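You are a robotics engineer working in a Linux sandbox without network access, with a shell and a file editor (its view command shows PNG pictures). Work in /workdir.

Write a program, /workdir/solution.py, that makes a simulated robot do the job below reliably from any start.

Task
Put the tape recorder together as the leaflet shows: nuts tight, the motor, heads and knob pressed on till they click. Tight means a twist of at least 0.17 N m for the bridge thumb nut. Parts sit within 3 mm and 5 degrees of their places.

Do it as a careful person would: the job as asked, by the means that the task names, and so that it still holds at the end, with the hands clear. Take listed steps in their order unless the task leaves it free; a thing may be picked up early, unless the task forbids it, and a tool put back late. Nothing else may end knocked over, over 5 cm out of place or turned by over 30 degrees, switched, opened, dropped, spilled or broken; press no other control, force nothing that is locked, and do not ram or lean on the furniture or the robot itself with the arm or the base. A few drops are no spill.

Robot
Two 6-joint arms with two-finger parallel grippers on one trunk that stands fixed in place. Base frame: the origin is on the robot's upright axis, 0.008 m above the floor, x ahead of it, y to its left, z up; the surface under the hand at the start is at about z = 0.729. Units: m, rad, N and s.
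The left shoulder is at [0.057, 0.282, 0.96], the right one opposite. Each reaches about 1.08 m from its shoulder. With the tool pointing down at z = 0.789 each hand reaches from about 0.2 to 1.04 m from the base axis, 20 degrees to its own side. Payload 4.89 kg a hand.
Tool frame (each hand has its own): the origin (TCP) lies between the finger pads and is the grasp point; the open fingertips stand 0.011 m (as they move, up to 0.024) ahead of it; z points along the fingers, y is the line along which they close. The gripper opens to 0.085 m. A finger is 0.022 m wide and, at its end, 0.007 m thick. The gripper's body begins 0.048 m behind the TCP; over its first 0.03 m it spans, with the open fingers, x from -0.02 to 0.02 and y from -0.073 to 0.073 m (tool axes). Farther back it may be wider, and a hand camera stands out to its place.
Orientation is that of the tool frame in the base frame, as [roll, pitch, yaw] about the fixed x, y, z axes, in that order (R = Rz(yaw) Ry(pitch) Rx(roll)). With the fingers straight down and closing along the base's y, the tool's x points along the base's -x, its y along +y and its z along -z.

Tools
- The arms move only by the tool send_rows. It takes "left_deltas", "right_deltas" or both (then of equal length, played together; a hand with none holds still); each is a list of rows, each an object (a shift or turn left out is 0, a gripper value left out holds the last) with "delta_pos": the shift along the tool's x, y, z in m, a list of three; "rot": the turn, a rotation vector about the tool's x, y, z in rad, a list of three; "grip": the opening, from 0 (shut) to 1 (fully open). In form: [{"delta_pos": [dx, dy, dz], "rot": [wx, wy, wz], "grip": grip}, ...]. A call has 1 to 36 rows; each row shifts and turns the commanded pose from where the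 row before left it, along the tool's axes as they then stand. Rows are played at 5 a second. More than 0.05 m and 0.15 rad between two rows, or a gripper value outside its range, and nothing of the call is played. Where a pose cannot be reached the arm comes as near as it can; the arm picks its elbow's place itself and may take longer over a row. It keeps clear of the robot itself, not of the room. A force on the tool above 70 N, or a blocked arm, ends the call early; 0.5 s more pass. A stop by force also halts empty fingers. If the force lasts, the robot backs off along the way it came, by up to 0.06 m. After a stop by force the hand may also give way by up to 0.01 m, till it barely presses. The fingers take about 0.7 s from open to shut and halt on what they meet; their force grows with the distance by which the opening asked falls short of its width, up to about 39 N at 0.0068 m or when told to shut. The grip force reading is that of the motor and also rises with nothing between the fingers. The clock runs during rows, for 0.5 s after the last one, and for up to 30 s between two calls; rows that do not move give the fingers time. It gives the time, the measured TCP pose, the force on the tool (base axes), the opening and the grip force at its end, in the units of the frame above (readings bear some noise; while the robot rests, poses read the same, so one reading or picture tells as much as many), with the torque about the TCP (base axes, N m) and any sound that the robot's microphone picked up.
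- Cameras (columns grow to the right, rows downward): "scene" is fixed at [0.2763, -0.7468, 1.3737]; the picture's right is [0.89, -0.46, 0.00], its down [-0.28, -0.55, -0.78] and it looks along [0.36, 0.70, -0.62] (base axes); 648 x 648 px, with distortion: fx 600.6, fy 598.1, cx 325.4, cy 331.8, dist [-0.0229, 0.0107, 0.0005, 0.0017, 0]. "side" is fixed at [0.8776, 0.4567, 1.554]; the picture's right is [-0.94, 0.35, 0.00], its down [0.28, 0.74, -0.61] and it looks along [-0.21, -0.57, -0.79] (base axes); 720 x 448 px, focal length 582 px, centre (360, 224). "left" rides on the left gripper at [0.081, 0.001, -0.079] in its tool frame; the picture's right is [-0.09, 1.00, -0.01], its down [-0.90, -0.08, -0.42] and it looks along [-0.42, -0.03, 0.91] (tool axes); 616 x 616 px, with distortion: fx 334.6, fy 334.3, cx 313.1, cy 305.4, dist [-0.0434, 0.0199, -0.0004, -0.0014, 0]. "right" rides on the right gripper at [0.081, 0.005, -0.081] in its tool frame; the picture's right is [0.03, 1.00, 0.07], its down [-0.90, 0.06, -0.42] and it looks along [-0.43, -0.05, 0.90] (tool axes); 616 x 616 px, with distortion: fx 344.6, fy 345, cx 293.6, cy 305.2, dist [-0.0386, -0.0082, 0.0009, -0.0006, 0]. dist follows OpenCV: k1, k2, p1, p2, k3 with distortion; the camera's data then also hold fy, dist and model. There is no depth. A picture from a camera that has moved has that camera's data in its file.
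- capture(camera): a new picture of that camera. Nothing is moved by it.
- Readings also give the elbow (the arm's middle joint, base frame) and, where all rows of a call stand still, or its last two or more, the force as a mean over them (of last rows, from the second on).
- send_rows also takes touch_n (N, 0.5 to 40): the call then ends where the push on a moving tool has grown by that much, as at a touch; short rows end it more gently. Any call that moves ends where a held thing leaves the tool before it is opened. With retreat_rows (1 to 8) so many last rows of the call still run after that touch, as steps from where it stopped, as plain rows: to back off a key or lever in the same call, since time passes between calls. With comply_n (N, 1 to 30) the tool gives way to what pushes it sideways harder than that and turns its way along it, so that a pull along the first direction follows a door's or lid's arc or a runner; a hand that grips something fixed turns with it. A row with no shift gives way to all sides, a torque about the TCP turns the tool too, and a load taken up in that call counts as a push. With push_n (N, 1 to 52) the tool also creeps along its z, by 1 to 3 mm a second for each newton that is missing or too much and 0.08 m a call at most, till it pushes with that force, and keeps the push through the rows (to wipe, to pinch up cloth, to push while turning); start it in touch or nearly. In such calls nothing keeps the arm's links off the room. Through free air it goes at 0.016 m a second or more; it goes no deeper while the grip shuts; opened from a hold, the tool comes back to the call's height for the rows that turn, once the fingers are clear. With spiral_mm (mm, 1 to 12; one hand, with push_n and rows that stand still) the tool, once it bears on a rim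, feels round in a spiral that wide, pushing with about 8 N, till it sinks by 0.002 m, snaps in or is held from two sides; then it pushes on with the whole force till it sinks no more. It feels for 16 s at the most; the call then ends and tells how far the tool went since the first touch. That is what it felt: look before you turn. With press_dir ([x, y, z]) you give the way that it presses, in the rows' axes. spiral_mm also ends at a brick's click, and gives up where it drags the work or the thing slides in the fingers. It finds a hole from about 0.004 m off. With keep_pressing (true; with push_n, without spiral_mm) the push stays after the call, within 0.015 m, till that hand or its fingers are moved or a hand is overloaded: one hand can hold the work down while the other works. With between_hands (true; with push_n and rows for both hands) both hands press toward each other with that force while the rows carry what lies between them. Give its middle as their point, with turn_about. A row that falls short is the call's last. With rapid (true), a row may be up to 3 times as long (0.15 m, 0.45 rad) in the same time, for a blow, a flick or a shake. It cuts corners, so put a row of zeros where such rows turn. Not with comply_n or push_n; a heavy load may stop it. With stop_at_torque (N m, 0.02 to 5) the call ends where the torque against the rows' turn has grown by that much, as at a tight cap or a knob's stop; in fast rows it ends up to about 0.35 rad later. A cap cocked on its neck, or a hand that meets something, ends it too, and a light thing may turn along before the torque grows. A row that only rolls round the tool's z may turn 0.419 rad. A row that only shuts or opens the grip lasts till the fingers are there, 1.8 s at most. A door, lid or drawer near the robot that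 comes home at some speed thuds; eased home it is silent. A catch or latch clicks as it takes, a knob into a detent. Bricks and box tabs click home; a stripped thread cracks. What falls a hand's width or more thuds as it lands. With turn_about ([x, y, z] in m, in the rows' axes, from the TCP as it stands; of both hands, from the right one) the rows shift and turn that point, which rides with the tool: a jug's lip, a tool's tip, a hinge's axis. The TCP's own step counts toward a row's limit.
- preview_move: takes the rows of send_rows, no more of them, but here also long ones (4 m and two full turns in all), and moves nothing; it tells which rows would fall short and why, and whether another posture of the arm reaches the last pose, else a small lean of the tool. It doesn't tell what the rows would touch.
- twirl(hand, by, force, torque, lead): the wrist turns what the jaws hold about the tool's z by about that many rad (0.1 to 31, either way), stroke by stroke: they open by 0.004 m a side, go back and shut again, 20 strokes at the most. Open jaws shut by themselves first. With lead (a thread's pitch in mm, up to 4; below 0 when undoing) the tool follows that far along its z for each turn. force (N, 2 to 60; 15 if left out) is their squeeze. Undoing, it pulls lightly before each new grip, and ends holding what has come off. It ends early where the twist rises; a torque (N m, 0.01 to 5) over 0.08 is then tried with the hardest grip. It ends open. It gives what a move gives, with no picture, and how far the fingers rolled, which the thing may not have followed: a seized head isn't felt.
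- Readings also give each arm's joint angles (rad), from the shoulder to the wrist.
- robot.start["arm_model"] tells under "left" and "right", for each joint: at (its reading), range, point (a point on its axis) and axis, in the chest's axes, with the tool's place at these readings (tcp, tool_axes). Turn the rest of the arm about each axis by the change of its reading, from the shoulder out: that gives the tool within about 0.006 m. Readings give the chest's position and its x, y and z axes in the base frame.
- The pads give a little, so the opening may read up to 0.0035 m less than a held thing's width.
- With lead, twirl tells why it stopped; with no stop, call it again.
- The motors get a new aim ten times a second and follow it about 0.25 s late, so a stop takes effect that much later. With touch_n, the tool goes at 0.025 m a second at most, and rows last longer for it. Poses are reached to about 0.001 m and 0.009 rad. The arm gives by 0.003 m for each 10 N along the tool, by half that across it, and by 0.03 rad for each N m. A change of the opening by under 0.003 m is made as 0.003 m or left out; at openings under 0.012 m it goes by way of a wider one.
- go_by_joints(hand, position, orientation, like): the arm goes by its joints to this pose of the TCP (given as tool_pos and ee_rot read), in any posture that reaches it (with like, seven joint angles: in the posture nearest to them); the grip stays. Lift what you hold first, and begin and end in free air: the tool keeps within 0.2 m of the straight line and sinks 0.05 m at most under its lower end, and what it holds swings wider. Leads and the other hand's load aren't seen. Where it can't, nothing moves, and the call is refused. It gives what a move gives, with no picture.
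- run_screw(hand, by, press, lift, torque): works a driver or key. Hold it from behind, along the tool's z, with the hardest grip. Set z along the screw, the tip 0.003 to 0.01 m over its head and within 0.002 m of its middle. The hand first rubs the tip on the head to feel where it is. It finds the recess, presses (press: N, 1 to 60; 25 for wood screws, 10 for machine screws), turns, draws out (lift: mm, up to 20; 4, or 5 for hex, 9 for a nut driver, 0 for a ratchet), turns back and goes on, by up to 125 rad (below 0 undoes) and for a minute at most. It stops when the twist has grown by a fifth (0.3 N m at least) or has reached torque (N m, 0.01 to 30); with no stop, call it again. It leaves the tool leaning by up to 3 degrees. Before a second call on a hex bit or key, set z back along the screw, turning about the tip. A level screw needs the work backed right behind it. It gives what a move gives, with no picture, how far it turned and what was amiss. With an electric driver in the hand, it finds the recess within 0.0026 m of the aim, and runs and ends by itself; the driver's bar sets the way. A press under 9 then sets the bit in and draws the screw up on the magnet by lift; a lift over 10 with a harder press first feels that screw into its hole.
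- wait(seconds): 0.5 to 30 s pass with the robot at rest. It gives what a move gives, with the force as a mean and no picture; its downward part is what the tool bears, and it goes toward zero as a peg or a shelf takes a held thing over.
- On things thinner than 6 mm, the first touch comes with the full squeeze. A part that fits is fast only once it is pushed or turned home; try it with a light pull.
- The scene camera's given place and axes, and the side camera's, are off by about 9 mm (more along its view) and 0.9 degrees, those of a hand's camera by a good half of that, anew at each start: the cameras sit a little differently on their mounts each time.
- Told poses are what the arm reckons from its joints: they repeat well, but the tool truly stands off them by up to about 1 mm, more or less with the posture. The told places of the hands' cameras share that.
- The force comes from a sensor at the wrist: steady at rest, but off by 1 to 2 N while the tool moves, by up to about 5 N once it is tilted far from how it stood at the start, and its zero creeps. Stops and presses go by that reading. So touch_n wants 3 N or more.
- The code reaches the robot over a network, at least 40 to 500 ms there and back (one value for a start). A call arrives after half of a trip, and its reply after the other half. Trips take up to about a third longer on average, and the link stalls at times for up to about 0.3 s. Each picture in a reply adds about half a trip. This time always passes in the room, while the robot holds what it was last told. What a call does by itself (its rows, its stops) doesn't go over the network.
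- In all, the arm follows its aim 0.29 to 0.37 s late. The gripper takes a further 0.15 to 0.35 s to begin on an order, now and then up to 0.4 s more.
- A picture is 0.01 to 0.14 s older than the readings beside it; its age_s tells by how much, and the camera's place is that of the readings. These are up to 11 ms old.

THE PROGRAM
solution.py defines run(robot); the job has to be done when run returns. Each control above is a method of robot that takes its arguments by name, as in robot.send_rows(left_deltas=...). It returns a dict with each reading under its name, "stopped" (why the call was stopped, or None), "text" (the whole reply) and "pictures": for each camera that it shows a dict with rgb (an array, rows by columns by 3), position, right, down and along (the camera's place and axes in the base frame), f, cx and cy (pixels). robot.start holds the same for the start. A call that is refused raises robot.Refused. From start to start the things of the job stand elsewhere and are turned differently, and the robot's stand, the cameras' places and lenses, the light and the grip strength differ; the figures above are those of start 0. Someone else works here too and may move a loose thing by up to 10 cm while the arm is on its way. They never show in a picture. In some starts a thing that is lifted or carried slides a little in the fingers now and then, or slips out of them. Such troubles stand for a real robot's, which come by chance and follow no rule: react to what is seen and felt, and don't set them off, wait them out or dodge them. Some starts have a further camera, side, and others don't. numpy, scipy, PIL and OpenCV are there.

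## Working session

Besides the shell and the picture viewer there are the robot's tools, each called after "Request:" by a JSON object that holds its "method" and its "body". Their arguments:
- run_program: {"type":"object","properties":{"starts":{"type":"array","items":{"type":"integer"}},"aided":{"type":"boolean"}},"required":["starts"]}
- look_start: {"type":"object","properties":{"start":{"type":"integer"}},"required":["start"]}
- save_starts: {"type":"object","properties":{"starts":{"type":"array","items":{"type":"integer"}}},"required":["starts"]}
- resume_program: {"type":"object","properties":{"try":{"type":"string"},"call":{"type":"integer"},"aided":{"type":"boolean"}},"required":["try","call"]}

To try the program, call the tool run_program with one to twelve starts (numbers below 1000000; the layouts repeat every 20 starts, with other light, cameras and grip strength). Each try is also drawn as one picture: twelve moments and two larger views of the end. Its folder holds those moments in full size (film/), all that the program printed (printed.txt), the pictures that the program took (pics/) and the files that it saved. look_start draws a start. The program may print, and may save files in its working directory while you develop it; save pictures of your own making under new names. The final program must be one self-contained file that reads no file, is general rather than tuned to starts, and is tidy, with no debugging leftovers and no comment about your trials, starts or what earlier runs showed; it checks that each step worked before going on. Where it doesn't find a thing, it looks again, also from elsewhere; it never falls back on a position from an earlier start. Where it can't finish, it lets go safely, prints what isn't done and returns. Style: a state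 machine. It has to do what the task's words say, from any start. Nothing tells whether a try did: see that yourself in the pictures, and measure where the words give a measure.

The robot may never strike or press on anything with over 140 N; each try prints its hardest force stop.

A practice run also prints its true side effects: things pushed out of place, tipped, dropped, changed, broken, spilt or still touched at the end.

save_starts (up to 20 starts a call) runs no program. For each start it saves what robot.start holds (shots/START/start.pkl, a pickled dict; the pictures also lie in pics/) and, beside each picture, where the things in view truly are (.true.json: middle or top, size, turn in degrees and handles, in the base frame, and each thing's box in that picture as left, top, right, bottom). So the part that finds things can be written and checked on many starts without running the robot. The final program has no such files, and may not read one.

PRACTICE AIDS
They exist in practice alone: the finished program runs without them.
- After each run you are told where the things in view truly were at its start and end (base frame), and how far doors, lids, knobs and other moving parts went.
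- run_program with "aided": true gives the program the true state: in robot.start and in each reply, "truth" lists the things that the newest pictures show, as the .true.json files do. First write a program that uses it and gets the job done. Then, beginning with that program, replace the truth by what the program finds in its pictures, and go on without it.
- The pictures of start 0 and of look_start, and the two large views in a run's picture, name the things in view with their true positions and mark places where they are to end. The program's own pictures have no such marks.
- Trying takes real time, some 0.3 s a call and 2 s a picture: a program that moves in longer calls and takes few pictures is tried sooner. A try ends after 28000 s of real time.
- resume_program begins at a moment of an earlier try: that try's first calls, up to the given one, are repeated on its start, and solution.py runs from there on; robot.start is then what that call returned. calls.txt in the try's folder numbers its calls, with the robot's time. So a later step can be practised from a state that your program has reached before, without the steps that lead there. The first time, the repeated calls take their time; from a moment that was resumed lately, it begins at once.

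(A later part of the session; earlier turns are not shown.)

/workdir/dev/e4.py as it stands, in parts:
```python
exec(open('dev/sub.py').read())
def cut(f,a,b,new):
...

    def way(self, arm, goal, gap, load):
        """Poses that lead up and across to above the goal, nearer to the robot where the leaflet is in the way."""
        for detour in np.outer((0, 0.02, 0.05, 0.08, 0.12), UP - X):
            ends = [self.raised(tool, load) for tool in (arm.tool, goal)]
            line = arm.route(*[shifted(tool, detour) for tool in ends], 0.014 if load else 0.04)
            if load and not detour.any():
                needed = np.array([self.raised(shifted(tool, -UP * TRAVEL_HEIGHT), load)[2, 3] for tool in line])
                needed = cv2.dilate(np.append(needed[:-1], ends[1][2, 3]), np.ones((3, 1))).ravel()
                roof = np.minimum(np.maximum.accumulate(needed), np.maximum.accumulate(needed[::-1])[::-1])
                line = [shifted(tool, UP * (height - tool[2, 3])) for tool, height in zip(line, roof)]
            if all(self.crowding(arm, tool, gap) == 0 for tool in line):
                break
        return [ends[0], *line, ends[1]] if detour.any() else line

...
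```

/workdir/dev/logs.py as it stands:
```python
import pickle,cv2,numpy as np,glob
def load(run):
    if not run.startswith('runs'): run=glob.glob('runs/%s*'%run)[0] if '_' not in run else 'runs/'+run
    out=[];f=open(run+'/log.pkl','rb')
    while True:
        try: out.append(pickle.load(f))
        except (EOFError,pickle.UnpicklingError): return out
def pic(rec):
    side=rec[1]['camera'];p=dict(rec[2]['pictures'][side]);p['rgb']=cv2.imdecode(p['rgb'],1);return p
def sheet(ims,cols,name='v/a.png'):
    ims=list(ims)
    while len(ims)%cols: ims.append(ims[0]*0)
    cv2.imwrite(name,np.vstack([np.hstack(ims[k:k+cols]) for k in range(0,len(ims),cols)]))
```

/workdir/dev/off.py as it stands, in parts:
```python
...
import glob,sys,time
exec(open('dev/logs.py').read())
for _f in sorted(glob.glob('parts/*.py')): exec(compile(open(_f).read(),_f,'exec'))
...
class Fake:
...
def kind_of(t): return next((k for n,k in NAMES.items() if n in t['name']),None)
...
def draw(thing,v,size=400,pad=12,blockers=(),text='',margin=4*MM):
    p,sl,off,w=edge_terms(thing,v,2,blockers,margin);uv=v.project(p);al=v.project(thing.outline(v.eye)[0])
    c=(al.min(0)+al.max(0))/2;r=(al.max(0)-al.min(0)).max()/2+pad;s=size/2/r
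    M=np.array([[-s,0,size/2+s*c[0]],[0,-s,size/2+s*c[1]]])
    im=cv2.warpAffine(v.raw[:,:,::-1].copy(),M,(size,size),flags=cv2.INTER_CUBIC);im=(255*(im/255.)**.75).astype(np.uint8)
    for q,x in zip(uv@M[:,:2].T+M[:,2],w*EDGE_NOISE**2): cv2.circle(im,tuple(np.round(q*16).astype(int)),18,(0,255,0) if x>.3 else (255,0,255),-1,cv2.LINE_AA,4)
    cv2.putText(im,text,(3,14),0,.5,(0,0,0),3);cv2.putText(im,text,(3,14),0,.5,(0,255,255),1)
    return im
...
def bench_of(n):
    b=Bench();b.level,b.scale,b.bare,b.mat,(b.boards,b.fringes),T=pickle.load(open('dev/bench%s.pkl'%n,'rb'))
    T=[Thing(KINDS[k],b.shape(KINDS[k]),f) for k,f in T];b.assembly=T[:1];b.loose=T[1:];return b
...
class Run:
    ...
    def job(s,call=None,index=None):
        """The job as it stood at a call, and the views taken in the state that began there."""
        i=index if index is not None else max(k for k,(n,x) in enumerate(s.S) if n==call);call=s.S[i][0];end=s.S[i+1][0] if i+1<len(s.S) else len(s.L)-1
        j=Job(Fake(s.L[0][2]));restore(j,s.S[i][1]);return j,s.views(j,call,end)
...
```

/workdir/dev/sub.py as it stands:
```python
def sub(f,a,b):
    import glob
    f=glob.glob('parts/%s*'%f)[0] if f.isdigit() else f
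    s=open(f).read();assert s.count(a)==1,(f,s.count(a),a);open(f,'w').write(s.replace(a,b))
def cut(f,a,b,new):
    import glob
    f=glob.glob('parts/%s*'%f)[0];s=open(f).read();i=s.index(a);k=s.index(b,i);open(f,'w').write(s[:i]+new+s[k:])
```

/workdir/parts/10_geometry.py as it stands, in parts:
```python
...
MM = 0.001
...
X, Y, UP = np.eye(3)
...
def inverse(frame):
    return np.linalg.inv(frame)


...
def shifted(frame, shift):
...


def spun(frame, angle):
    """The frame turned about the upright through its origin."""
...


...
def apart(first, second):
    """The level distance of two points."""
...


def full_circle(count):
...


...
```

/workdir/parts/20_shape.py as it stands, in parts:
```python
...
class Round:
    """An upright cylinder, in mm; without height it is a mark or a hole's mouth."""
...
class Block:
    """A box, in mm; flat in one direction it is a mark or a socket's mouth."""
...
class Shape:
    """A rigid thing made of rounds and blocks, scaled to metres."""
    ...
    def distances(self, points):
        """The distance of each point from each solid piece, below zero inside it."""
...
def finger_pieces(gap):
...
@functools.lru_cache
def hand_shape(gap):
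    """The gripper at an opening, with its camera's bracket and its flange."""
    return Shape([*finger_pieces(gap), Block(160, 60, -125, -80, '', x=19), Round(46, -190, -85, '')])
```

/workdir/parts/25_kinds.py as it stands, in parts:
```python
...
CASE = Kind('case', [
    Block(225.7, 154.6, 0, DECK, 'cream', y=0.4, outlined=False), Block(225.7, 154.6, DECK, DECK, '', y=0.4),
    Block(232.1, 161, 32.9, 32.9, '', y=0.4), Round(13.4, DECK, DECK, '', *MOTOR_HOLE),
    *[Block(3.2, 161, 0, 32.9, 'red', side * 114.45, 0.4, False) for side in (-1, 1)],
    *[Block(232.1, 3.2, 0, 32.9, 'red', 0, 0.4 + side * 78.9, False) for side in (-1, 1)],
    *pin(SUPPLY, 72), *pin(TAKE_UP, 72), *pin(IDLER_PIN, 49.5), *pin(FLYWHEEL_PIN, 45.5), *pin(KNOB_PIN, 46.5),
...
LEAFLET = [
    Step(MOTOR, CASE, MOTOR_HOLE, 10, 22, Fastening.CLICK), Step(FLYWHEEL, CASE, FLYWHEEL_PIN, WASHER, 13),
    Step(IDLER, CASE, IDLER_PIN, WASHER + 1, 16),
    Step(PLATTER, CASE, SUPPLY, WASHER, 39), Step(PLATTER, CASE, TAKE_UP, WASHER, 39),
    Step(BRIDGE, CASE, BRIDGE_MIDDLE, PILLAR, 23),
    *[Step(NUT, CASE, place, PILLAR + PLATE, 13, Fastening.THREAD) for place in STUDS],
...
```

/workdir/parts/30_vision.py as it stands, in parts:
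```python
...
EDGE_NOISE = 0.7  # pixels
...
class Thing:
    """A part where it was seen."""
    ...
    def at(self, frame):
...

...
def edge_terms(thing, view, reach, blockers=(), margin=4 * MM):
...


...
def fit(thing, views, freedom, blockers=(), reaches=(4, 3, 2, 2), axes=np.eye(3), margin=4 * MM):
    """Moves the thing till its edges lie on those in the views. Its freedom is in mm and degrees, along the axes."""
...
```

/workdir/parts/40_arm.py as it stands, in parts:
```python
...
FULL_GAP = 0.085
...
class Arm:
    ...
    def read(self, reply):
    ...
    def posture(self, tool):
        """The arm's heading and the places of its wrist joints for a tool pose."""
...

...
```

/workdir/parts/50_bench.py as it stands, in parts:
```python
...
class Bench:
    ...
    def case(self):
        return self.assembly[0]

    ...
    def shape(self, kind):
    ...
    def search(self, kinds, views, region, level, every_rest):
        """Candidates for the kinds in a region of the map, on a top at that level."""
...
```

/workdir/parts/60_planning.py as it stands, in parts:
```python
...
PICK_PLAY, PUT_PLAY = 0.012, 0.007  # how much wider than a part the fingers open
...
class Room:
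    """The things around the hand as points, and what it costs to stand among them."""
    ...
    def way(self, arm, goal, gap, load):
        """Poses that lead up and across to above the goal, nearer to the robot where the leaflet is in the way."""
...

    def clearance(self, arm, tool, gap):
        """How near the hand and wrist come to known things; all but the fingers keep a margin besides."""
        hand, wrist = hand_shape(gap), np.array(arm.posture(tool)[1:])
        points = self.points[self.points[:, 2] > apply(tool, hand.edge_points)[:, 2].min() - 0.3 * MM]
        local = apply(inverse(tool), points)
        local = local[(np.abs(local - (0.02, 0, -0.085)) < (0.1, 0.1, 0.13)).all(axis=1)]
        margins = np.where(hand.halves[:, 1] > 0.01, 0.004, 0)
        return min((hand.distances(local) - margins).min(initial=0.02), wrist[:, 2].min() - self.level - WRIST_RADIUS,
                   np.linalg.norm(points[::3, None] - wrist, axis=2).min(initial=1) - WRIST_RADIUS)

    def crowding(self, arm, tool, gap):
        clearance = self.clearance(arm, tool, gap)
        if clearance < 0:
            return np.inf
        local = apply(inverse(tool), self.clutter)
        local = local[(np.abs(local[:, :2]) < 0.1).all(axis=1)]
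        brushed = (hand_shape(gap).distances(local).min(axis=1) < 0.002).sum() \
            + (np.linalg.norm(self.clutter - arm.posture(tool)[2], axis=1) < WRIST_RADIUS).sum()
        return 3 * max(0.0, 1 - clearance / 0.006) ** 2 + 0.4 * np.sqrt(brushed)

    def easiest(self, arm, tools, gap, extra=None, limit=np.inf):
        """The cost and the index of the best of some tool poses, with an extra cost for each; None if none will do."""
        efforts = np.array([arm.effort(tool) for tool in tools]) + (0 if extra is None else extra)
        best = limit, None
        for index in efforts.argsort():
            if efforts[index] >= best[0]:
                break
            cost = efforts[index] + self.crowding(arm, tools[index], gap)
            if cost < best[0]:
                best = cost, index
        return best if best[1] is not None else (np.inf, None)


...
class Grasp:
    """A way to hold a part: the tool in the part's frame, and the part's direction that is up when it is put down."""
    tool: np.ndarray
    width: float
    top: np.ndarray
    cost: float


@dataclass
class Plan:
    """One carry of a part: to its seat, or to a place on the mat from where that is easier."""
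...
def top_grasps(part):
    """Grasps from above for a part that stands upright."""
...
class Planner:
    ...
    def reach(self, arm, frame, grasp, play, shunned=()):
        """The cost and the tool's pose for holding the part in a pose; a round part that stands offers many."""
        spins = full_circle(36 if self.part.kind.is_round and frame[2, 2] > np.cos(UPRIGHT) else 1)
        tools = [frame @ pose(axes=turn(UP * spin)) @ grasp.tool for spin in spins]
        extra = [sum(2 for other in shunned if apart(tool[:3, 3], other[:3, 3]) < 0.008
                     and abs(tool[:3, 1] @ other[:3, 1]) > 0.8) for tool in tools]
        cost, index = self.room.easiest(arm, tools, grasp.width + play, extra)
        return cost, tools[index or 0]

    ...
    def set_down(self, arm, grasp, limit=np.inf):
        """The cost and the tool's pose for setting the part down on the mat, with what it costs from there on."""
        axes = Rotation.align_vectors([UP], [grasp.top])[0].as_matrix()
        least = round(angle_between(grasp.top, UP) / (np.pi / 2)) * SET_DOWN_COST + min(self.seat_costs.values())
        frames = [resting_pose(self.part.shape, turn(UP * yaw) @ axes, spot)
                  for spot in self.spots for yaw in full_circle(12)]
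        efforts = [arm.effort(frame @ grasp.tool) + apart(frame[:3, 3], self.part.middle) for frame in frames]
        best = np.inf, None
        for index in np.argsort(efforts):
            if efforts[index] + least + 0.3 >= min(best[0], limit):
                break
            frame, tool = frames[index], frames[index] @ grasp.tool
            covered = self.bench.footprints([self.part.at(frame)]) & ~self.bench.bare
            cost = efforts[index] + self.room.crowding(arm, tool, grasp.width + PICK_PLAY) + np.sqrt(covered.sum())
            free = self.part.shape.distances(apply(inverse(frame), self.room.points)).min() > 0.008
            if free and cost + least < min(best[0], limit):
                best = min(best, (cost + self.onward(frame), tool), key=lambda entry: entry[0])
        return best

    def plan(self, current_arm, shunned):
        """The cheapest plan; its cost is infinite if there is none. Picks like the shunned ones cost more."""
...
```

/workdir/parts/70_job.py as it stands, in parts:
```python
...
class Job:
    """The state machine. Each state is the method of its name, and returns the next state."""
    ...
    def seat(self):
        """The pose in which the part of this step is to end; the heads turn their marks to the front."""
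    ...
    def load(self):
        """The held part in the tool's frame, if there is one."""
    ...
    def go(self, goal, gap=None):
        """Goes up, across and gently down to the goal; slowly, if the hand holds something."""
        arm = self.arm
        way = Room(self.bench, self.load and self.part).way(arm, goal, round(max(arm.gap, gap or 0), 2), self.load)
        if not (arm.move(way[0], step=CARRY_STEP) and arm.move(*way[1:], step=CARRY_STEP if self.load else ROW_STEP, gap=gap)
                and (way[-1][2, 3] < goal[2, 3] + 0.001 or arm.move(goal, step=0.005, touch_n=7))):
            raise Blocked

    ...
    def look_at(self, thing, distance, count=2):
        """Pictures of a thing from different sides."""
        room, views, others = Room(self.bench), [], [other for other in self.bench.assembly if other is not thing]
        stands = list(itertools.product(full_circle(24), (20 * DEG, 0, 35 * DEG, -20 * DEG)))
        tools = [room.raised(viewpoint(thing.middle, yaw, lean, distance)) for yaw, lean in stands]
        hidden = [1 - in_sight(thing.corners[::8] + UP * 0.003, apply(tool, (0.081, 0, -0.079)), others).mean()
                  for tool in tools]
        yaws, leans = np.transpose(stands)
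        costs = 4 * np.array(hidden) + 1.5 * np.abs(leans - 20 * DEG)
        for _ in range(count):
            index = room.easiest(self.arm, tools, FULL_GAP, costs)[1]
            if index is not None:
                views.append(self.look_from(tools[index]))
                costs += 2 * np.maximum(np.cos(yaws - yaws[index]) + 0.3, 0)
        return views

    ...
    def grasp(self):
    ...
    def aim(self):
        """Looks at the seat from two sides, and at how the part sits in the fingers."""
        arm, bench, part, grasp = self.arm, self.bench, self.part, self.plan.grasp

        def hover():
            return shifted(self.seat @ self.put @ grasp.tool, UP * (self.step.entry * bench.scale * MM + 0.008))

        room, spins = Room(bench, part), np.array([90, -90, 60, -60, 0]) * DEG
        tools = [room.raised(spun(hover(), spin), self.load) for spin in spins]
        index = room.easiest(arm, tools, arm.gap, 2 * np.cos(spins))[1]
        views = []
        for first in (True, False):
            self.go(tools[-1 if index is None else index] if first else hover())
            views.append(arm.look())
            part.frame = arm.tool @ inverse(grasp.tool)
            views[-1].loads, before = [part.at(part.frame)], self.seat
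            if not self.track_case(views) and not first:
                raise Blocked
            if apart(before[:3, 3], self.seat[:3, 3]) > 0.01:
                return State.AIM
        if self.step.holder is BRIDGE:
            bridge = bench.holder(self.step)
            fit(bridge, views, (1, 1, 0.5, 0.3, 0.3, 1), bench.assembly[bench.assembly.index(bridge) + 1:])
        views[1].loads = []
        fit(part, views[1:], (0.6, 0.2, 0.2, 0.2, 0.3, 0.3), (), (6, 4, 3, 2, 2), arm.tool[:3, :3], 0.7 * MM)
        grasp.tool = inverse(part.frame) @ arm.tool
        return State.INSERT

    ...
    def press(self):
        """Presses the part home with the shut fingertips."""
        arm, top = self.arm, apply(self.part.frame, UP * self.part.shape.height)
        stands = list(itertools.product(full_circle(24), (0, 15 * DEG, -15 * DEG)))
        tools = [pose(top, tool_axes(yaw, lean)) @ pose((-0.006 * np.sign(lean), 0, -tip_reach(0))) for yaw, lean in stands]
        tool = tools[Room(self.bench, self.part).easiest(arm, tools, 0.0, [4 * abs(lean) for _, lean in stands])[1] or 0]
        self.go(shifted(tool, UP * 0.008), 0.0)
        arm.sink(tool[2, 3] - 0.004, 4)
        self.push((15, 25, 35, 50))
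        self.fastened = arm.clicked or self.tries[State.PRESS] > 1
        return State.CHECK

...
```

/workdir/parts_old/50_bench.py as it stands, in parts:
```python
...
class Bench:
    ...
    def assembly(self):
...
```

View /workdir/shots/1/pics/000_scene.png

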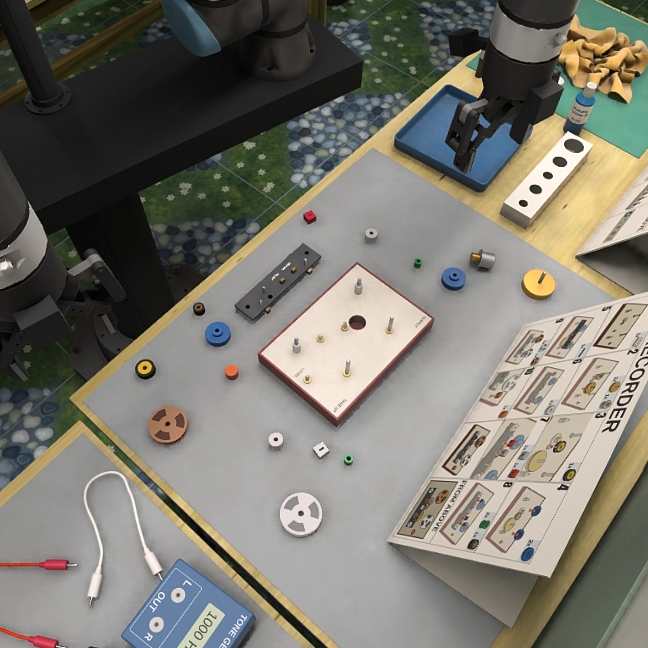

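```bash
cd /workdir && cat > dev/lf.py <<'E'
exec(open('dev/logs.py').read())
import os
ref=cv2.imread('v/leaf.png')
# stitch a reference from the tiles of leaf.png
tiles=[ref[r*450:(r+1)*450,c*495:(c+1)*495] for r in range(3) for c in range(4)]
S=cv2.SIFT_create();bf=cv2.BFMatcher()
def feats(im,det=S): return det.detectAndCompute(cv2.cvtColor(im,cv2.COLOR_BGR2GRAY),None)
def homog(fa,fb,th=3):
    if fa[1] is None or len(fa[0])<8: return None,0
    m=[a for a,b in bf.knnMatch(fa[1],fb[1],2) if a.distance<.8*b.distance]
    if len(m)<8: return None,0
    A=np.float32([fa[0][x.queryIdx].pt for x in m]);B=np.float32([fb[0][x.trainIdx].pt for x in m])
    H,ok=cv2.findHomography(A,B,cv2.RANSAC,th,maxIters=8000)
    return H,0 if H is None else len(np.unique(np.rint(B[ok[:,0]>0]/8),axis=0))
sc=cv2.imread('shots/1/pics/000_scene.png')
H0=cv2.getPerspectiveTransform(np.float32([(523,325),(388,541),(549,577),(655,291)]),np.float32([(0,400),(400,400),(400,0),(0,40)]))
R=cv2.warpPerspective(sc,H0,(400,400),flags=cv2.INTER_CUBIC);fr=feats(R)
ims=[]
for n in sorted(map(int,os.listdir('shots'))):
    best=(0,None)
    for cam in('scene','side'):
        f='shots/%d/pics/000_%s.png'%(n,cam)
        if not os.path.exists(f): continue
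        im=cv2.imread(f);A=cv2.AffineFeature_create(cv2.SIFT_create(900),4)
        H,k=homog(feats(im,A),fr,4)
        if k>best[0]: best=k,cv2.warpPerspective(im,H,(400,400),flags=cv2.INTER_CUBIC)
    if best[0]>=12:
        im=cv2.resize(best[1][50:],(330,290));cv2.putText(im,'%d'%n,(3,285),0,.7,(0,0,255),2);ims.append(im)
    print(n,best[0],end='; ')
sheet(ims,6)
E
python dev/lf.py
```

```text
0 134; 1 127; 2 122; 3 145; 4 129; 5 158; 6 147; 7 180; 8 154; 9 112; 10 140; 11 151; 12 175; 13 108; 14 135; 15 111; 16 76; 17 169; 18 120; 19 205; 20 124; 21 147; 27 147; 34 161; 40 185; 47 191; 
```

View /workdir/v/a.png

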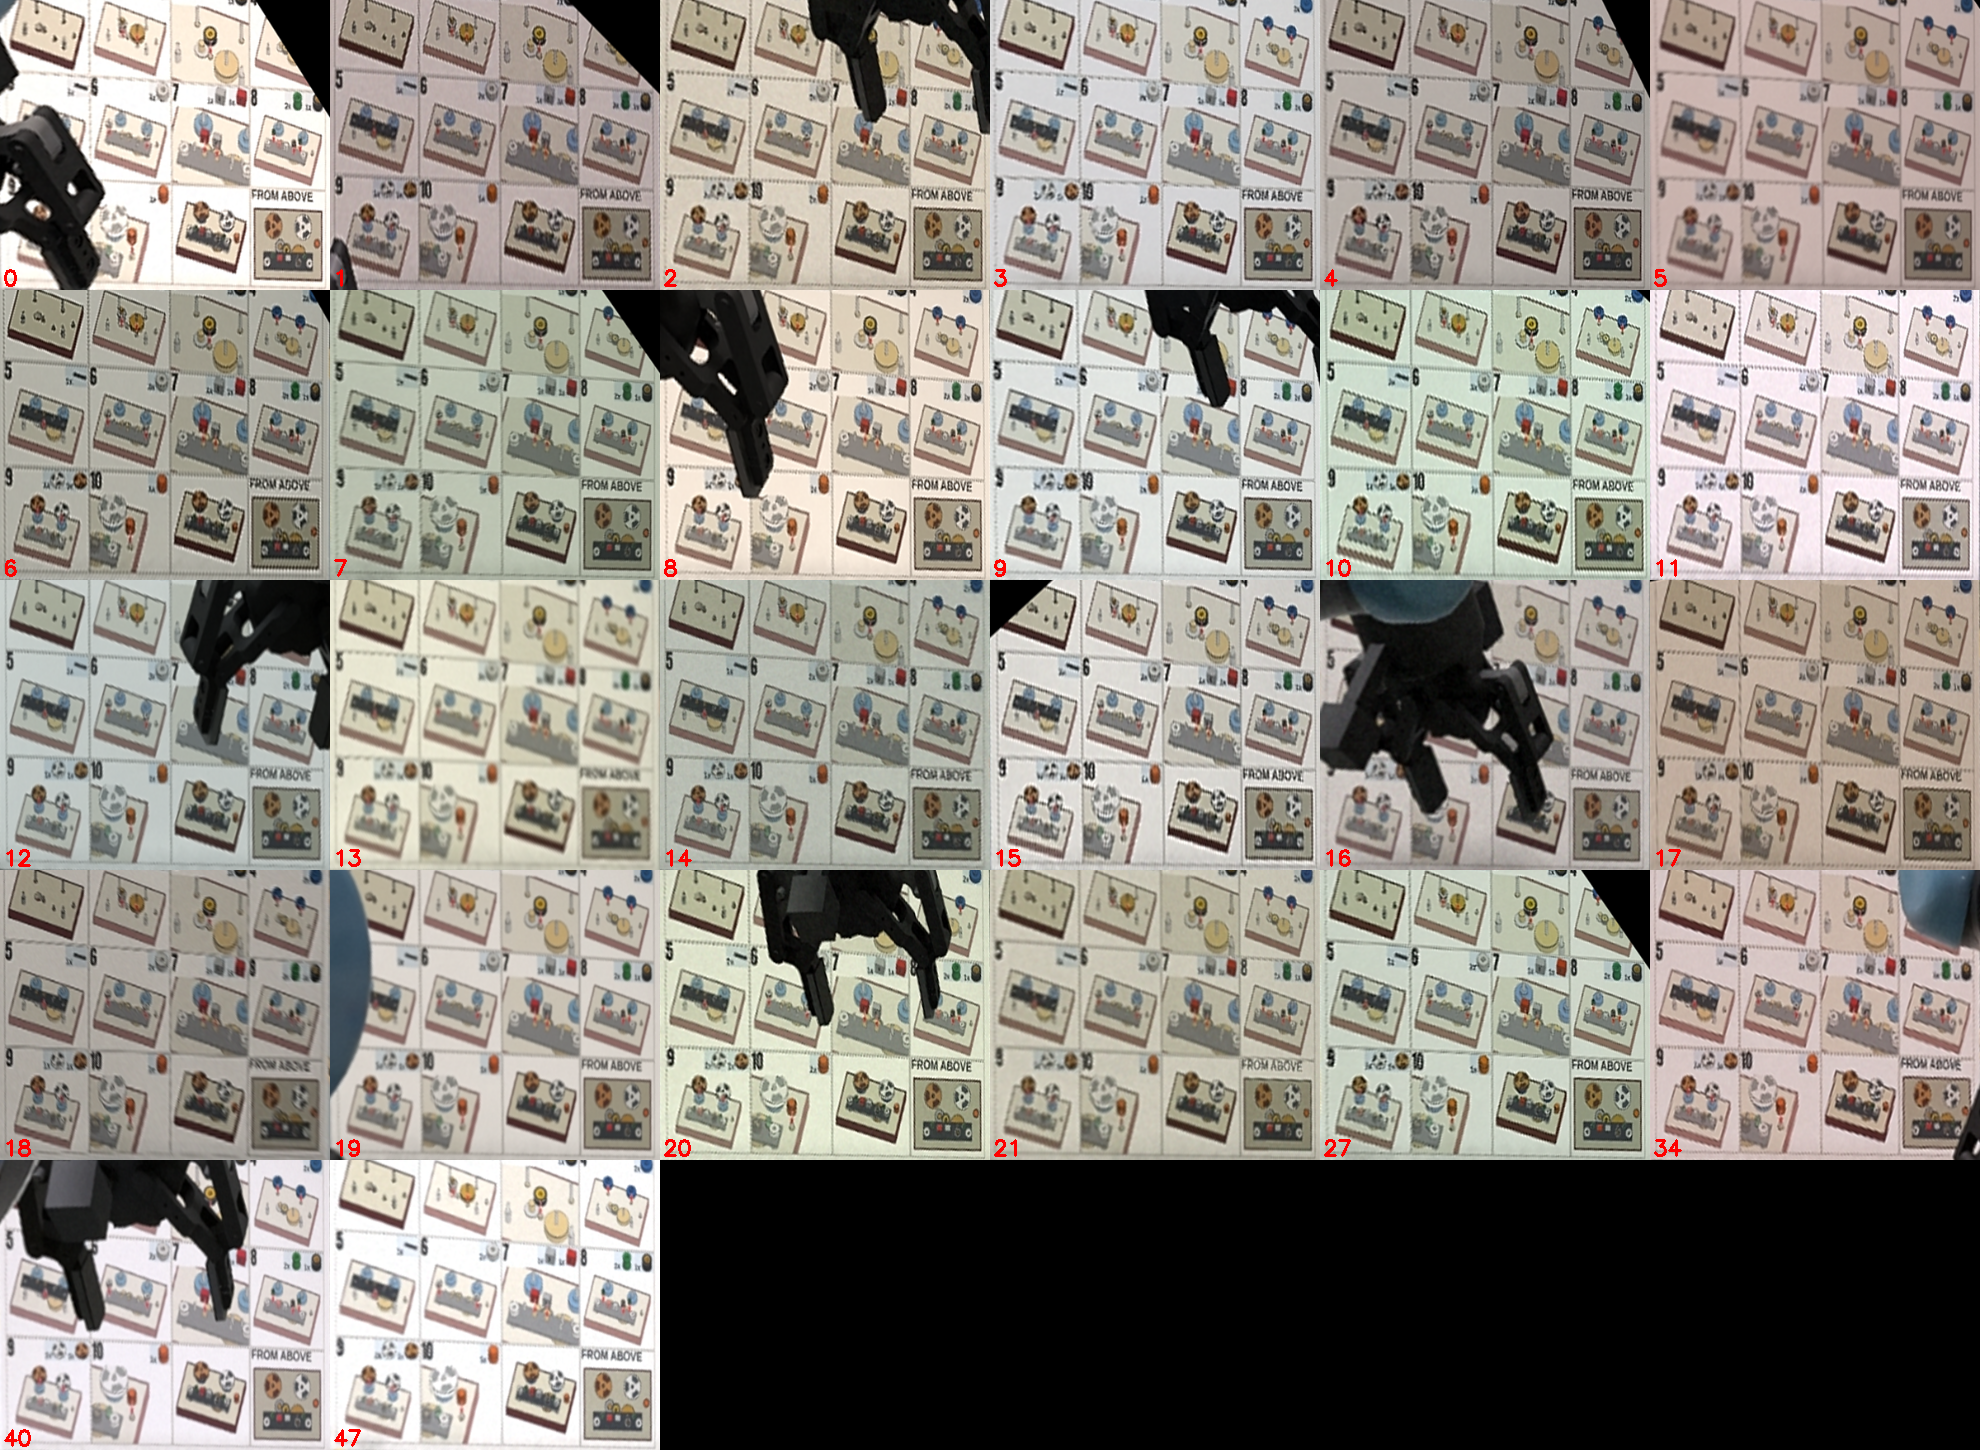

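```bash
cd /workdir
python - <<'E'
exec(open('dev/sub.py').read())
sub('20','''def hand_shape(gap):
    """The gripper at an opening, with its camera's bracket and its flange."""
    return Shape([*finger_pieces(gap), Block(160, 60, -125, -80, '', x=19), Round(46, -190, -85, '')])''',
'''def hand_shape(*gaps):
    """The room that the gripper takes at these openings, with its camera's bracket and its flange."""
    fingers = [piece for gap in gaps for piece in finger_pieces(gap)]
    return Shape([*fingers, Block(160, 60, -125, -80, '', x=19), Round(46, -190, -85, '')])''')
sub('60','def way(self, arm, goal, gap, load)','def way(self, arm, goal, hand, load)')
sub('60','self.crowding(arm, tool, gap) == 0','self.crowding(arm, tool, hand) == 0')
sub('60','def clearance(self, arm, tool, gap)','def clearance(self, arm, tool, hand)')
sub('60','hand, wrist = hand_shape(gap), np.array(arm.posture(tool)[1:])','wrist = np.array(arm.posture(tool)[1:])')
sub('60','''def crowding(self, arm, tool, gap):
        clearance = self.clearance(arm, tool, gap)''','''def crowding(self, arm, tool, hand):
        clearance = self.clearance(arm, tool, hand)''')
sub('60','(hand_shape(gap).distances(local)','(hand.distances(local)')
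sub('60','def easiest(self, arm, tools, gap, extra=None, limit=np.inf)','def easiest(self, arm, tools, hand, extra)')
sub('60','''+ (0 if extra is None else extra)
        best = limit, None''','''+ extra
        best = np.inf, None''')
sub('60','''tools[index], gap)
            if cost < best[0]:
                best = cost, index
        return best if best[1] is not None else (np.inf, None)''','''tools[index], hand)
            if cost < best[0]:
                best = cost, index
        return best''')
sub('60','self.room.easiest(arm, tools, grasp.width + play, extra)','self.room.easiest(arm, tools, grasp.hand(play), extra)')
sub('60','self.room.crowding(arm, tool, grasp.width + PICK_PLAY)','self.room.crowding(arm, tool, grasp.hand(PICK_PLAY))')
sub('60','''    top: np.ndarray
    cost: float
''','''    top: np.ndarray
    cost: float

    def hand(self, play):
        return hand_shape(self.width, self.width + play)
''')
sub('70','way(arm, goal, round(max(arm.gap, gap or 0), 2), self.load)','way(arm, goal, hand_shape(round(max(arm.gap, gap or 0), 2)), self.load)')
sub('70','room.easiest(self.arm, tools, FULL_GAP, costs)','room.easiest(self.arm, tools, hand_shape(FULL_GAP), costs)')
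sub('70','room.easiest(arm, tools, arm.gap, 2','room.easiest(arm, tools, grasp.hand(0), 2')
sub('70','easiest(arm, tools, 0.0, ','easiest(arm, tools, hand_shape(0), ')
E
cat dev/p1.py
```

```text
exec(open('dev/off.py').read())
for run in SURVEYS:
    n=int(run[14:]);j=Job(Fake(pickle.load(open('shots/%d/start.pkl'%n,'rb'))));b=j.bench=bench_of(n);line='%d: '%n;T=0
    while j.steps:
        parts=[t for t in b.loose if t.kind is j.step.kind]
        if not parts: b.assembly.append(Thing(j.step.kind,b.shape(j.step.kind),j.seat));j.steps.pop(0);continue
        j.choose();line+=j.part.kind.name[:3]
        for k in range(4):
            t0=time.time();p=Planner(b,j.arms,j.part,j.seat).plan(j.nearest_arm(j.part.middle),[]);T=max(T,time.time()-t0)
            if not p.arm: line+=' NONE';break
            line+=' %s%.1f'%(p.arm.side[0],p.cost)+('/%.0f'%(np.arccos(min(1,-p.pick[2,2]))/DEG) if p.pick[2,2]>-.99 else '');j.part.frame=p.put@inverse(p.grasp.tool);j.arm=p.arm
            if p.to_seat: break
        line+='|';j.part.frame=j.seat;b.loose.remove(j.part);b.assembly.append(j.part);j.steps.pop(0)
    print(line,'%.0fs'%T,flush=True)
```

```bash
cd /workdir && cat > dev/p3.py <<'E'
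exec(open('dev/off.py').read())
n=1;j=Job(Fake(pickle.load(open('shots/%d/start.pkl'%n,'rb'))));b=j.bench=bench_of(n);b.loose=[]
for sc in(.92,1.08):
  b.scale=sc
  for order in(list(range(16)),[*range(10),12,10,11,13,14,15]):
    b.assembly=[Thing(CASE,b.shape(CASE),b.case.frame)];line=''
    for i in order:
        st=LEAFLET[i];part=Thing(st.kind,b.shape(st.kind),b.seat(st));room=Room(b);out=[]
        for lift in (0,.004,.008):
          res=[]
          for g in top_grasps(part):
            if g.tool[2,2]>-.99: continue
            cl=[room.clearance(j.arm,shifted(spun(part.frame,a),UP*lift)@g.tool,g.hand(PUT_PLAY)) for a in full_circle(72 if st.kind.is_round else 1)];res.append((max(cl),np.mean(np.array(cl)>.001)))
          out.append('%.1f/%.0f%%'%(max(res)[0]*1000,max(res)[1]*100))
          if max(res)[0]>.004: break
        line+='%s %s | '%(st.kind.name[:4],' '.join(out));b.assembly.append(part)
    print(sc,line)
E
python dev/p3.py
```

```text
0.92 moto 8.4/31% | flyw 20.0/100% | idle 8.6/18% | plat 10.0/100% | plat 10.0/79% | brid 20.0/100% | thum 6.9/54% | thum 6.9/47% | play 3.7/100% 20.0/100% | eras 3.7/100% 6.9/100% | tape 0.0/0% 0.0/0% 0.0/0% | tape 0.2/0% 0.7/0% 0.7/0% | pinc -1.0/0% -0.6/0% 3.3/8% | empt 18.8/100% | full 18.8/100% | knob 6.5/35% | 
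0.92 moto 8.4/31% | flyw 20.0/100% | idle 8.6/18% | plat 10.0/100% | plat 10.0/79% | brid 20.0/100% | thum 6.9/54% | thum 6.9/47% | play 3.7/100% 20.0/100% | eras 3.7/100% 6.9/100% | pinc -0.9/0% 0.9/0% 3.3/17% | tape 0.0/0% 0.0/0% 0.0/0% | tape -1.7/0% -1.6/0% 0.7/0% | empt 18.8/100% | full 18.8/100% | knob 6.5/35% | 
1.08 moto 11.6/42% | flyw 20.0/100% | idle 11.5/25% | plat 4.0/100% | plat 4.0/100% | brid 20.0/100% | thum 8.1/64% | thum 8.1/56% | play 4.3/100% | eras 4.3/100% | tape 2.0/6% 1.9/6% 1.9/6% | tape 1.9/4% 1.9/6% 2.8/10% | pinc 0.8/0% 0.8/0% 1.4/11% | empt 20.0/100% | full 20.0/100% | knob 6.6/53% | 
1.08 moto 11.6/42% | flyw 20.0/100% | idle 11.5/25% | plat 4.0/100% | plat 4.0/100% | brid 20.0/100% | thum 8.1/64% | thum 8.1/56% | play 4.3/100% | eras 4.3/100% | pinc 1.4/3% 1.4/3% 3.3/31% | tape 2.0/6% 1.9/6% 1.9/6% | tape -0.2/0% -0.0/0% 2.8/10% | empt 20.0/100% | full 20.0/100% | knob 6.6/53% | 
```

```bash
cd /workdir && cat > dev/sl.py <<'E'
import re,glob,sys
for f in sorted(g for p in sys.argv[1:] for g in glob.glob('runs/%s*/trace.txt'%p)):
    for l in open(f):
        m=re.search(r'TRUE \((\S+) (\S+) (\S+)\) t(\d+) y(\S+)',l)
        if 'SLIP' in l or m and 'AIM>INSERT' in l and (max(abs(float(x)) for x in m.groups()[:3])>1.9 or int(m[4])>3): print(f[5:-10],l.strip()[:60],'...',l.strip()[-95:])
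E
python dev/sl.py 01
```

```text
014_start0 63 t127 motor SET_DOWN>HUNT: SLIP [0.653, 0.154, 0.871] TRUE ... 63 t127 motor SET_DOWN>HUNT: SLIP [0.653, 0.154, 0.871] TRUE (-27.2 23.0 -94.2) t82 y0
014_start0 340 t612 bridge AIM>HUNT: SLIP [0.795, 0.109, 0.843] TRUE (- ... 340 t612 bridge AIM>HUNT: SLIP [0.795, 0.109, 0.843] TRUE (-1.0 0.4 -90.9) t0 y-1
014_start1 178 t331 flywheel AIM>HUNT: HEARD thud; SLIP [0.661, 0.283,  ... 178 t331 flywheel AIM>HUNT: HEARD thud; SLIP [0.661, 0.283, 0.861] TRUE (21.4 90.2 -95.0) t0 y0
014_start1 451 t812 bridge AIM>HUNT: SLIP [0.594, 0.188, 0.861] TRUE (- ... 451 t812 bridge AIM>HUNT: SLIP [0.594, 0.188, 0.861] TRUE (-14.4 1.8 -51.1) t11 y-8
015_start0 81 t170 motor AIM>INSERT: case (0.3 0.1 -0.4) 0.0 s0.32 ; ca ... e (-0.2 -0.1 -0.1) 0.1 s0.25 ; fit moto (0.7 0.2 0.1) <0.3 -0.2 0.0> TRUE (0.1 -0.6 -2.8) t0 y0
015_start0 253 t451 bridge AIM>HUNT: SLIP [0.795, 0.109, 0.822] TRUE (0 ... 253 t451 bridge AIM>HUNT: SLIP [0.795, 0.109, 0.822] TRUE (0.8 3.3 -71.3) t0 y1
015_start3 120 t232 flywheel AIM>INSERT: case (0.4 -0.2 0.2) 0.0 s0.17  ... 0.0 0.1 -0.1) -0.0 s0.14 ; fit flyw (-0.1 0.1 -0.2) <0.1 -0.5 -0.0> TRUE (-1.0 -1.2 -5.9) t0 y0
015_start4 116 t233 flywheel AIM>HUNT: SLIP [0.762, 0.281, 0.838] TRUE  ... 116 t233 flywheel AIM>HUNT: SLIP [0.762, 0.281, 0.838] TRUE (-0.1 -0.0 -69.6) t0 y0
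015_start6 81 t162 motor AIM>HUNT: HEARD thud; SLIP [0.643, 0.286, 0.88 ... 81 t162 motor AIM>HUNT: HEARD thud; SLIP [0.643, 0.286, 0.88] TRUE (-94.4 25.4 -93.9) t0 y0
015_start6 577 t1115 thumb nut SET_DOWN>HUNT: SLIP [0.655, 0.13, 0.825] ... 577 t1115 thumb nut SET_DOWN>HUNT: SLIP [0.655, 0.13, 0.825] TRUE (0.8 0.2 -57.7) t0 y0
015_start7 179 t409 idler AIM>INSERT: case (-0.4 -0.4 -0.9) 0.0 s0.32 ; ... (0.0 0.1 -0.2) 0.1 s0.27 ; fit idle (-0.7 -0.0 0.6) <-0.7 -0.4 -0.0> TRUE (-0.2 -0.6 2.3) t0 y0
016_start3 118 t231 flywheel AIM>INSERT: case (0.3 0.4 0.1) 0.0 s0.71 ; ... e (-0.1 -0.4 0.1) 0.0 s0.60 ; fit flyw (1.5 -0.0 0.4) <0.3 0.1 -0.0> TRUE (0.5 -0.4 -2.1) t0 y0
016_start3 254 t442 bridge AIM>HUNT: SLIP [0.513, -0.097, 0.82] TRUE (- ... 254 t442 bridge AIM>HUNT: SLIP [0.513, -0.097, 0.82] TRUE (-0.3 0.8 -60.4) t0 y0
016_start3 277 t493 bridge AIM>HUNT: SLIP [0.603, 0.026, 0.857] TRUE (- ... 277 t493 bridge AIM>HUNT: SLIP [0.603, 0.026, 0.857] TRUE (-12.6 -23.1 -88.0) t6 y34
016_start3 373 t686 thumb nut AIM>HUNT: HEARD thud; SLIP [0.553, 0.142, ... 6 thumb nut AIM>HUNT: HEARD thud; SLIP [0.553, 0.142, 0.864] TRUE (-141.3 -58.4 -121.2) t104 y0
016_start5 403 t747 thumb nut AIM>CHECK: case (0.0 0.0 0.0) -0.0 s0.12  ... CK: case (0.0 0.0 0.0) -0.0 s0.12 LOST; SLIP [0.773, -0.102, 0.857] TRUE (2.6 -5.4 -37.4) t0 y0
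016_start5 466 t835 thumb nut SET_DOWN>CHECK: SLIP [0.77, -0.132, 0.854 ... 466 t835 thumb nut SET_DOWN>CHECK: SLIP [0.77, -0.132, 0.854] TRUE (0.9 4.2 -40.7) t0 y0
016_start5 520 t922 thumb nut SET_DOWN>HUNT: SLIP [0.756, -0.2, 0.844]  ... 520 t922 thumb nut SET_DOWN>HUNT: SLIP [0.756, -0.2, 0.844] TRUE (0.5 -3.6 -24.3) t0 y0
017_start3 107 t191 motor AIM>INSERT: case (-0.1 0.4 0.4) 0.0 s0.72 ; c ...  (-0.1 -0.2 0.0) -0.0 s0.71 ; fit moto (1.4 0.1 0.1) <-0.1 -0.1 0.0> TRUE (-0.2 0.9 -4.5) t0 y0
017_start3 697 t1270 tape guide AIM>INSERT: case (-0.1 0.2 0.1) 0.1 s0. ... .2 -0.2 0.1) <-0.1 -0.0 0.3>; fit tape (0.1 0.1 -0.0) <-0.0 0.0 0.0> TRUE (-0.5 -0.2 5.1) t1 y0
```

```bash
cd /workdir && cat > dev/ih.py <<'E'
exec(open('dev/off.py').read())
ims=[]
for run,call in(('015_start0',81),('015_start3',120),('015_start7',179),('016_start3',118),('017_start3',107),('017_start3',697),('017_start3',661),('017_start9',805)):
    R=Run(run);j,V=R.job(call);v=V[-1];A=v.tool[:3,:3];part=j.part.at(v.tool@inverse(j.plan.grasp.tool))
    t=min((t for t in v.truth if kind_of(t) is part.kind),key=lambda t:apart(t['centre'],part.middle))
    print(run,part.kind.name,'true',(A.T@(t['centre']-part.middle)*1000).round(1));best=[]
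    for fx,fz in((.6,1.5),(3,3)):
      line=''
      for s in(-6,-4,-2,0,2,4,6):
        f=fit(part.at(shifted(part.frame,A[:,2]*s*MM)),[v],(fx,.2,fz,.2,.3,.3),(),(4,3,2,2),A,.7*MM);e=(edge_terms(f,v,2,(),.7*MM)[3]*EDGE_NOISE**2).mean()
        d=A.T@(f.middle-part.middle)*1000;line+='(%.1f %.1f) %.2f  '%(d[0],d[2],e);best.append((e,f))
      print('   ',line)
    ims+=[draw(part,v,300,margin=.7*MM),draw(max(best,key=lambda x:x[0])[1],v,300,margin=.7*MM)]
sheet(ims,6)
E
python dev/ih.py
```

```text
015_start0 motor true [0.2 0.4 2.9]
    (0.2 -6.2) 0.12  (0.1 -4.3) 0.12  (0.5 -1.1) 0.22  (0.1 1.1) 0.39  (-0.8 2.8) 0.41  (-1.0 3.3) 0.42  (0.2 6.6) 0.15  
    (2.0 -8.8) 0.13  (1.0 -5.7) 0.11  (2.6 -4.4) 0.24  (0.0 1.2) 0.39  (-1.6 4.0) 0.45  (-1.5 3.9) 0.45  (0.3 6.5) 0.15  
015_start3 flywheel true [ 1.3 -0.6  5.7]
    (-0.4 -6.1) 0.33  (-0.1 -4.1) 0.36  (-0.3 -2.7) 0.27  (0.0 -0.5) 0.27  (0.4 1.2) 0.27  (0.6 5.6) 0.65  (0.6 5.6) 0.63  
    (-0.4 -6.1) 0.33  (-0.1 -4.0) 0.36  (-0.4 -2.6) 0.27  (0.1 -0.6) 0.27  (0.6 0.9) 0.27  (0.6 5.5) 0.65  (0.6 5.6) 0.63  
015_start7 idler true [-0.   0.1 -1.7]
    (0.1 -6.0) 0.13  (1.0 -5.2) 0.14  (-0.8 0.7) 0.62  (-0.8 0.8) 0.63  (-0.8 0.9) 0.63  (-0.8 5.3) 0.13  (-0.0 6.4) 0.10  
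    (0.3 -6.4) 0.13  (3.4 -7.6) 0.19  (-1.0 1.0) 0.64  (-1.0 1.0) 0.64  (-1.0 1.0) 0.64  (-2.7 7.1) 0.17  (-0.1 6.4) 0.10  
016_start3 flywheel true [ 1.2 -0.6  2.6]
    (-0.3 -6.5) 0.30  (-0.1 -3.9) 0.24  (-0.0 -2.2) 0.27  (0.8 0.1) 0.28  (0.4 2.5) 0.64  (0.5 2.5) 0.62  (-0.0 6.5) 0.30  
    (-0.3 -6.5) 0.30  (-0.1 -3.9) 0.24  (-0.0 -2.2) 0.27  (1.2 -0.2) 0.29  (0.4 2.5) 0.65  (0.6 2.5) 0.61  (-0.1 6.5) 0.30  
017_start3 motor true [0.6 0.6 4.6]
    (0.2 -6.2) 0.17  (-0.1 -3.8) 0.11  (0.4 -1.7) 0.13  (0.5 0.6) 0.25  (-0.4 3.9) 0.51  (-0.6 4.4) 0.53  (-0.7 4.6) 0.53  
    (0.6 -6.7) 0.18  (-0.4 -3.4) 0.10  (2.2 -3.9) 0.19  (2.0 -1.7) 0.30  (-0.9 4.7) 0.53  (-0.9 4.7) 0.54  (-0.9 5.0) 0.53  
017_start3 tape guide true [ 0.5  0.4 -5.2]
    (-0.0 -5.3) 0.45  (-0.4 -4.5) 0.38  (-0.4 -2.0) 0.16  (0.2 -0.2) 0.09  (0.1 2.0) 0.10  (0.1 4.8) 0.14  (0.3 5.8) 0.15  
    (-0.4 -4.9) 0.45  (-0.5 -4.4) 0.39  (-1.5 -0.8) 0.17  (1.2 -1.7) 0.10  (0.4 1.6) 0.10  (-0.3 5.2) 0.15  (2.1 3.8) 0.19  
017_start3 tape guide true [-0.5  0.3  0.3]
    (0.4 -6.2) 0.15  (0.2 -3.6) 0.22  (0.3 -2.6) 0.31  (-0.3 0.2) 0.45  (0.3 1.0) 0.18  (-0.3 3.6) 0.19  (0.1 5.9) 0.14  
    (2.8 -8.4) 0.19  (0.5 -4.0) 0.23  (1.1 -3.6) 0.34  (-0.8 0.8) 0.44  (1.9 -1.2) 0.25  (-1.0 4.4) 0.20  (0.4 5.6) 0.14  
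017_start9 erase head true [-0.2 -0.2  0.3]
    (-0.0 -6.2) 0.07  (0.1 -3.5) 0.06  (-0.0 -0.5) 0.50  (-0.2 -0.3) 0.54  (0.1 2.5) 0.13  (-0.2 3.2) 0.11  (-0.0 5.8) 0.08  
    (0.1 -6.4) 0.07  (-0.1 -3.2) 0.08  (-0.6 0.1) 0.55  (-0.7 0.2) 0.56  (0.1 2.3) 0.13  (-1.0 4.2) 0.13  (-0.0 5.7) 0.08  
```

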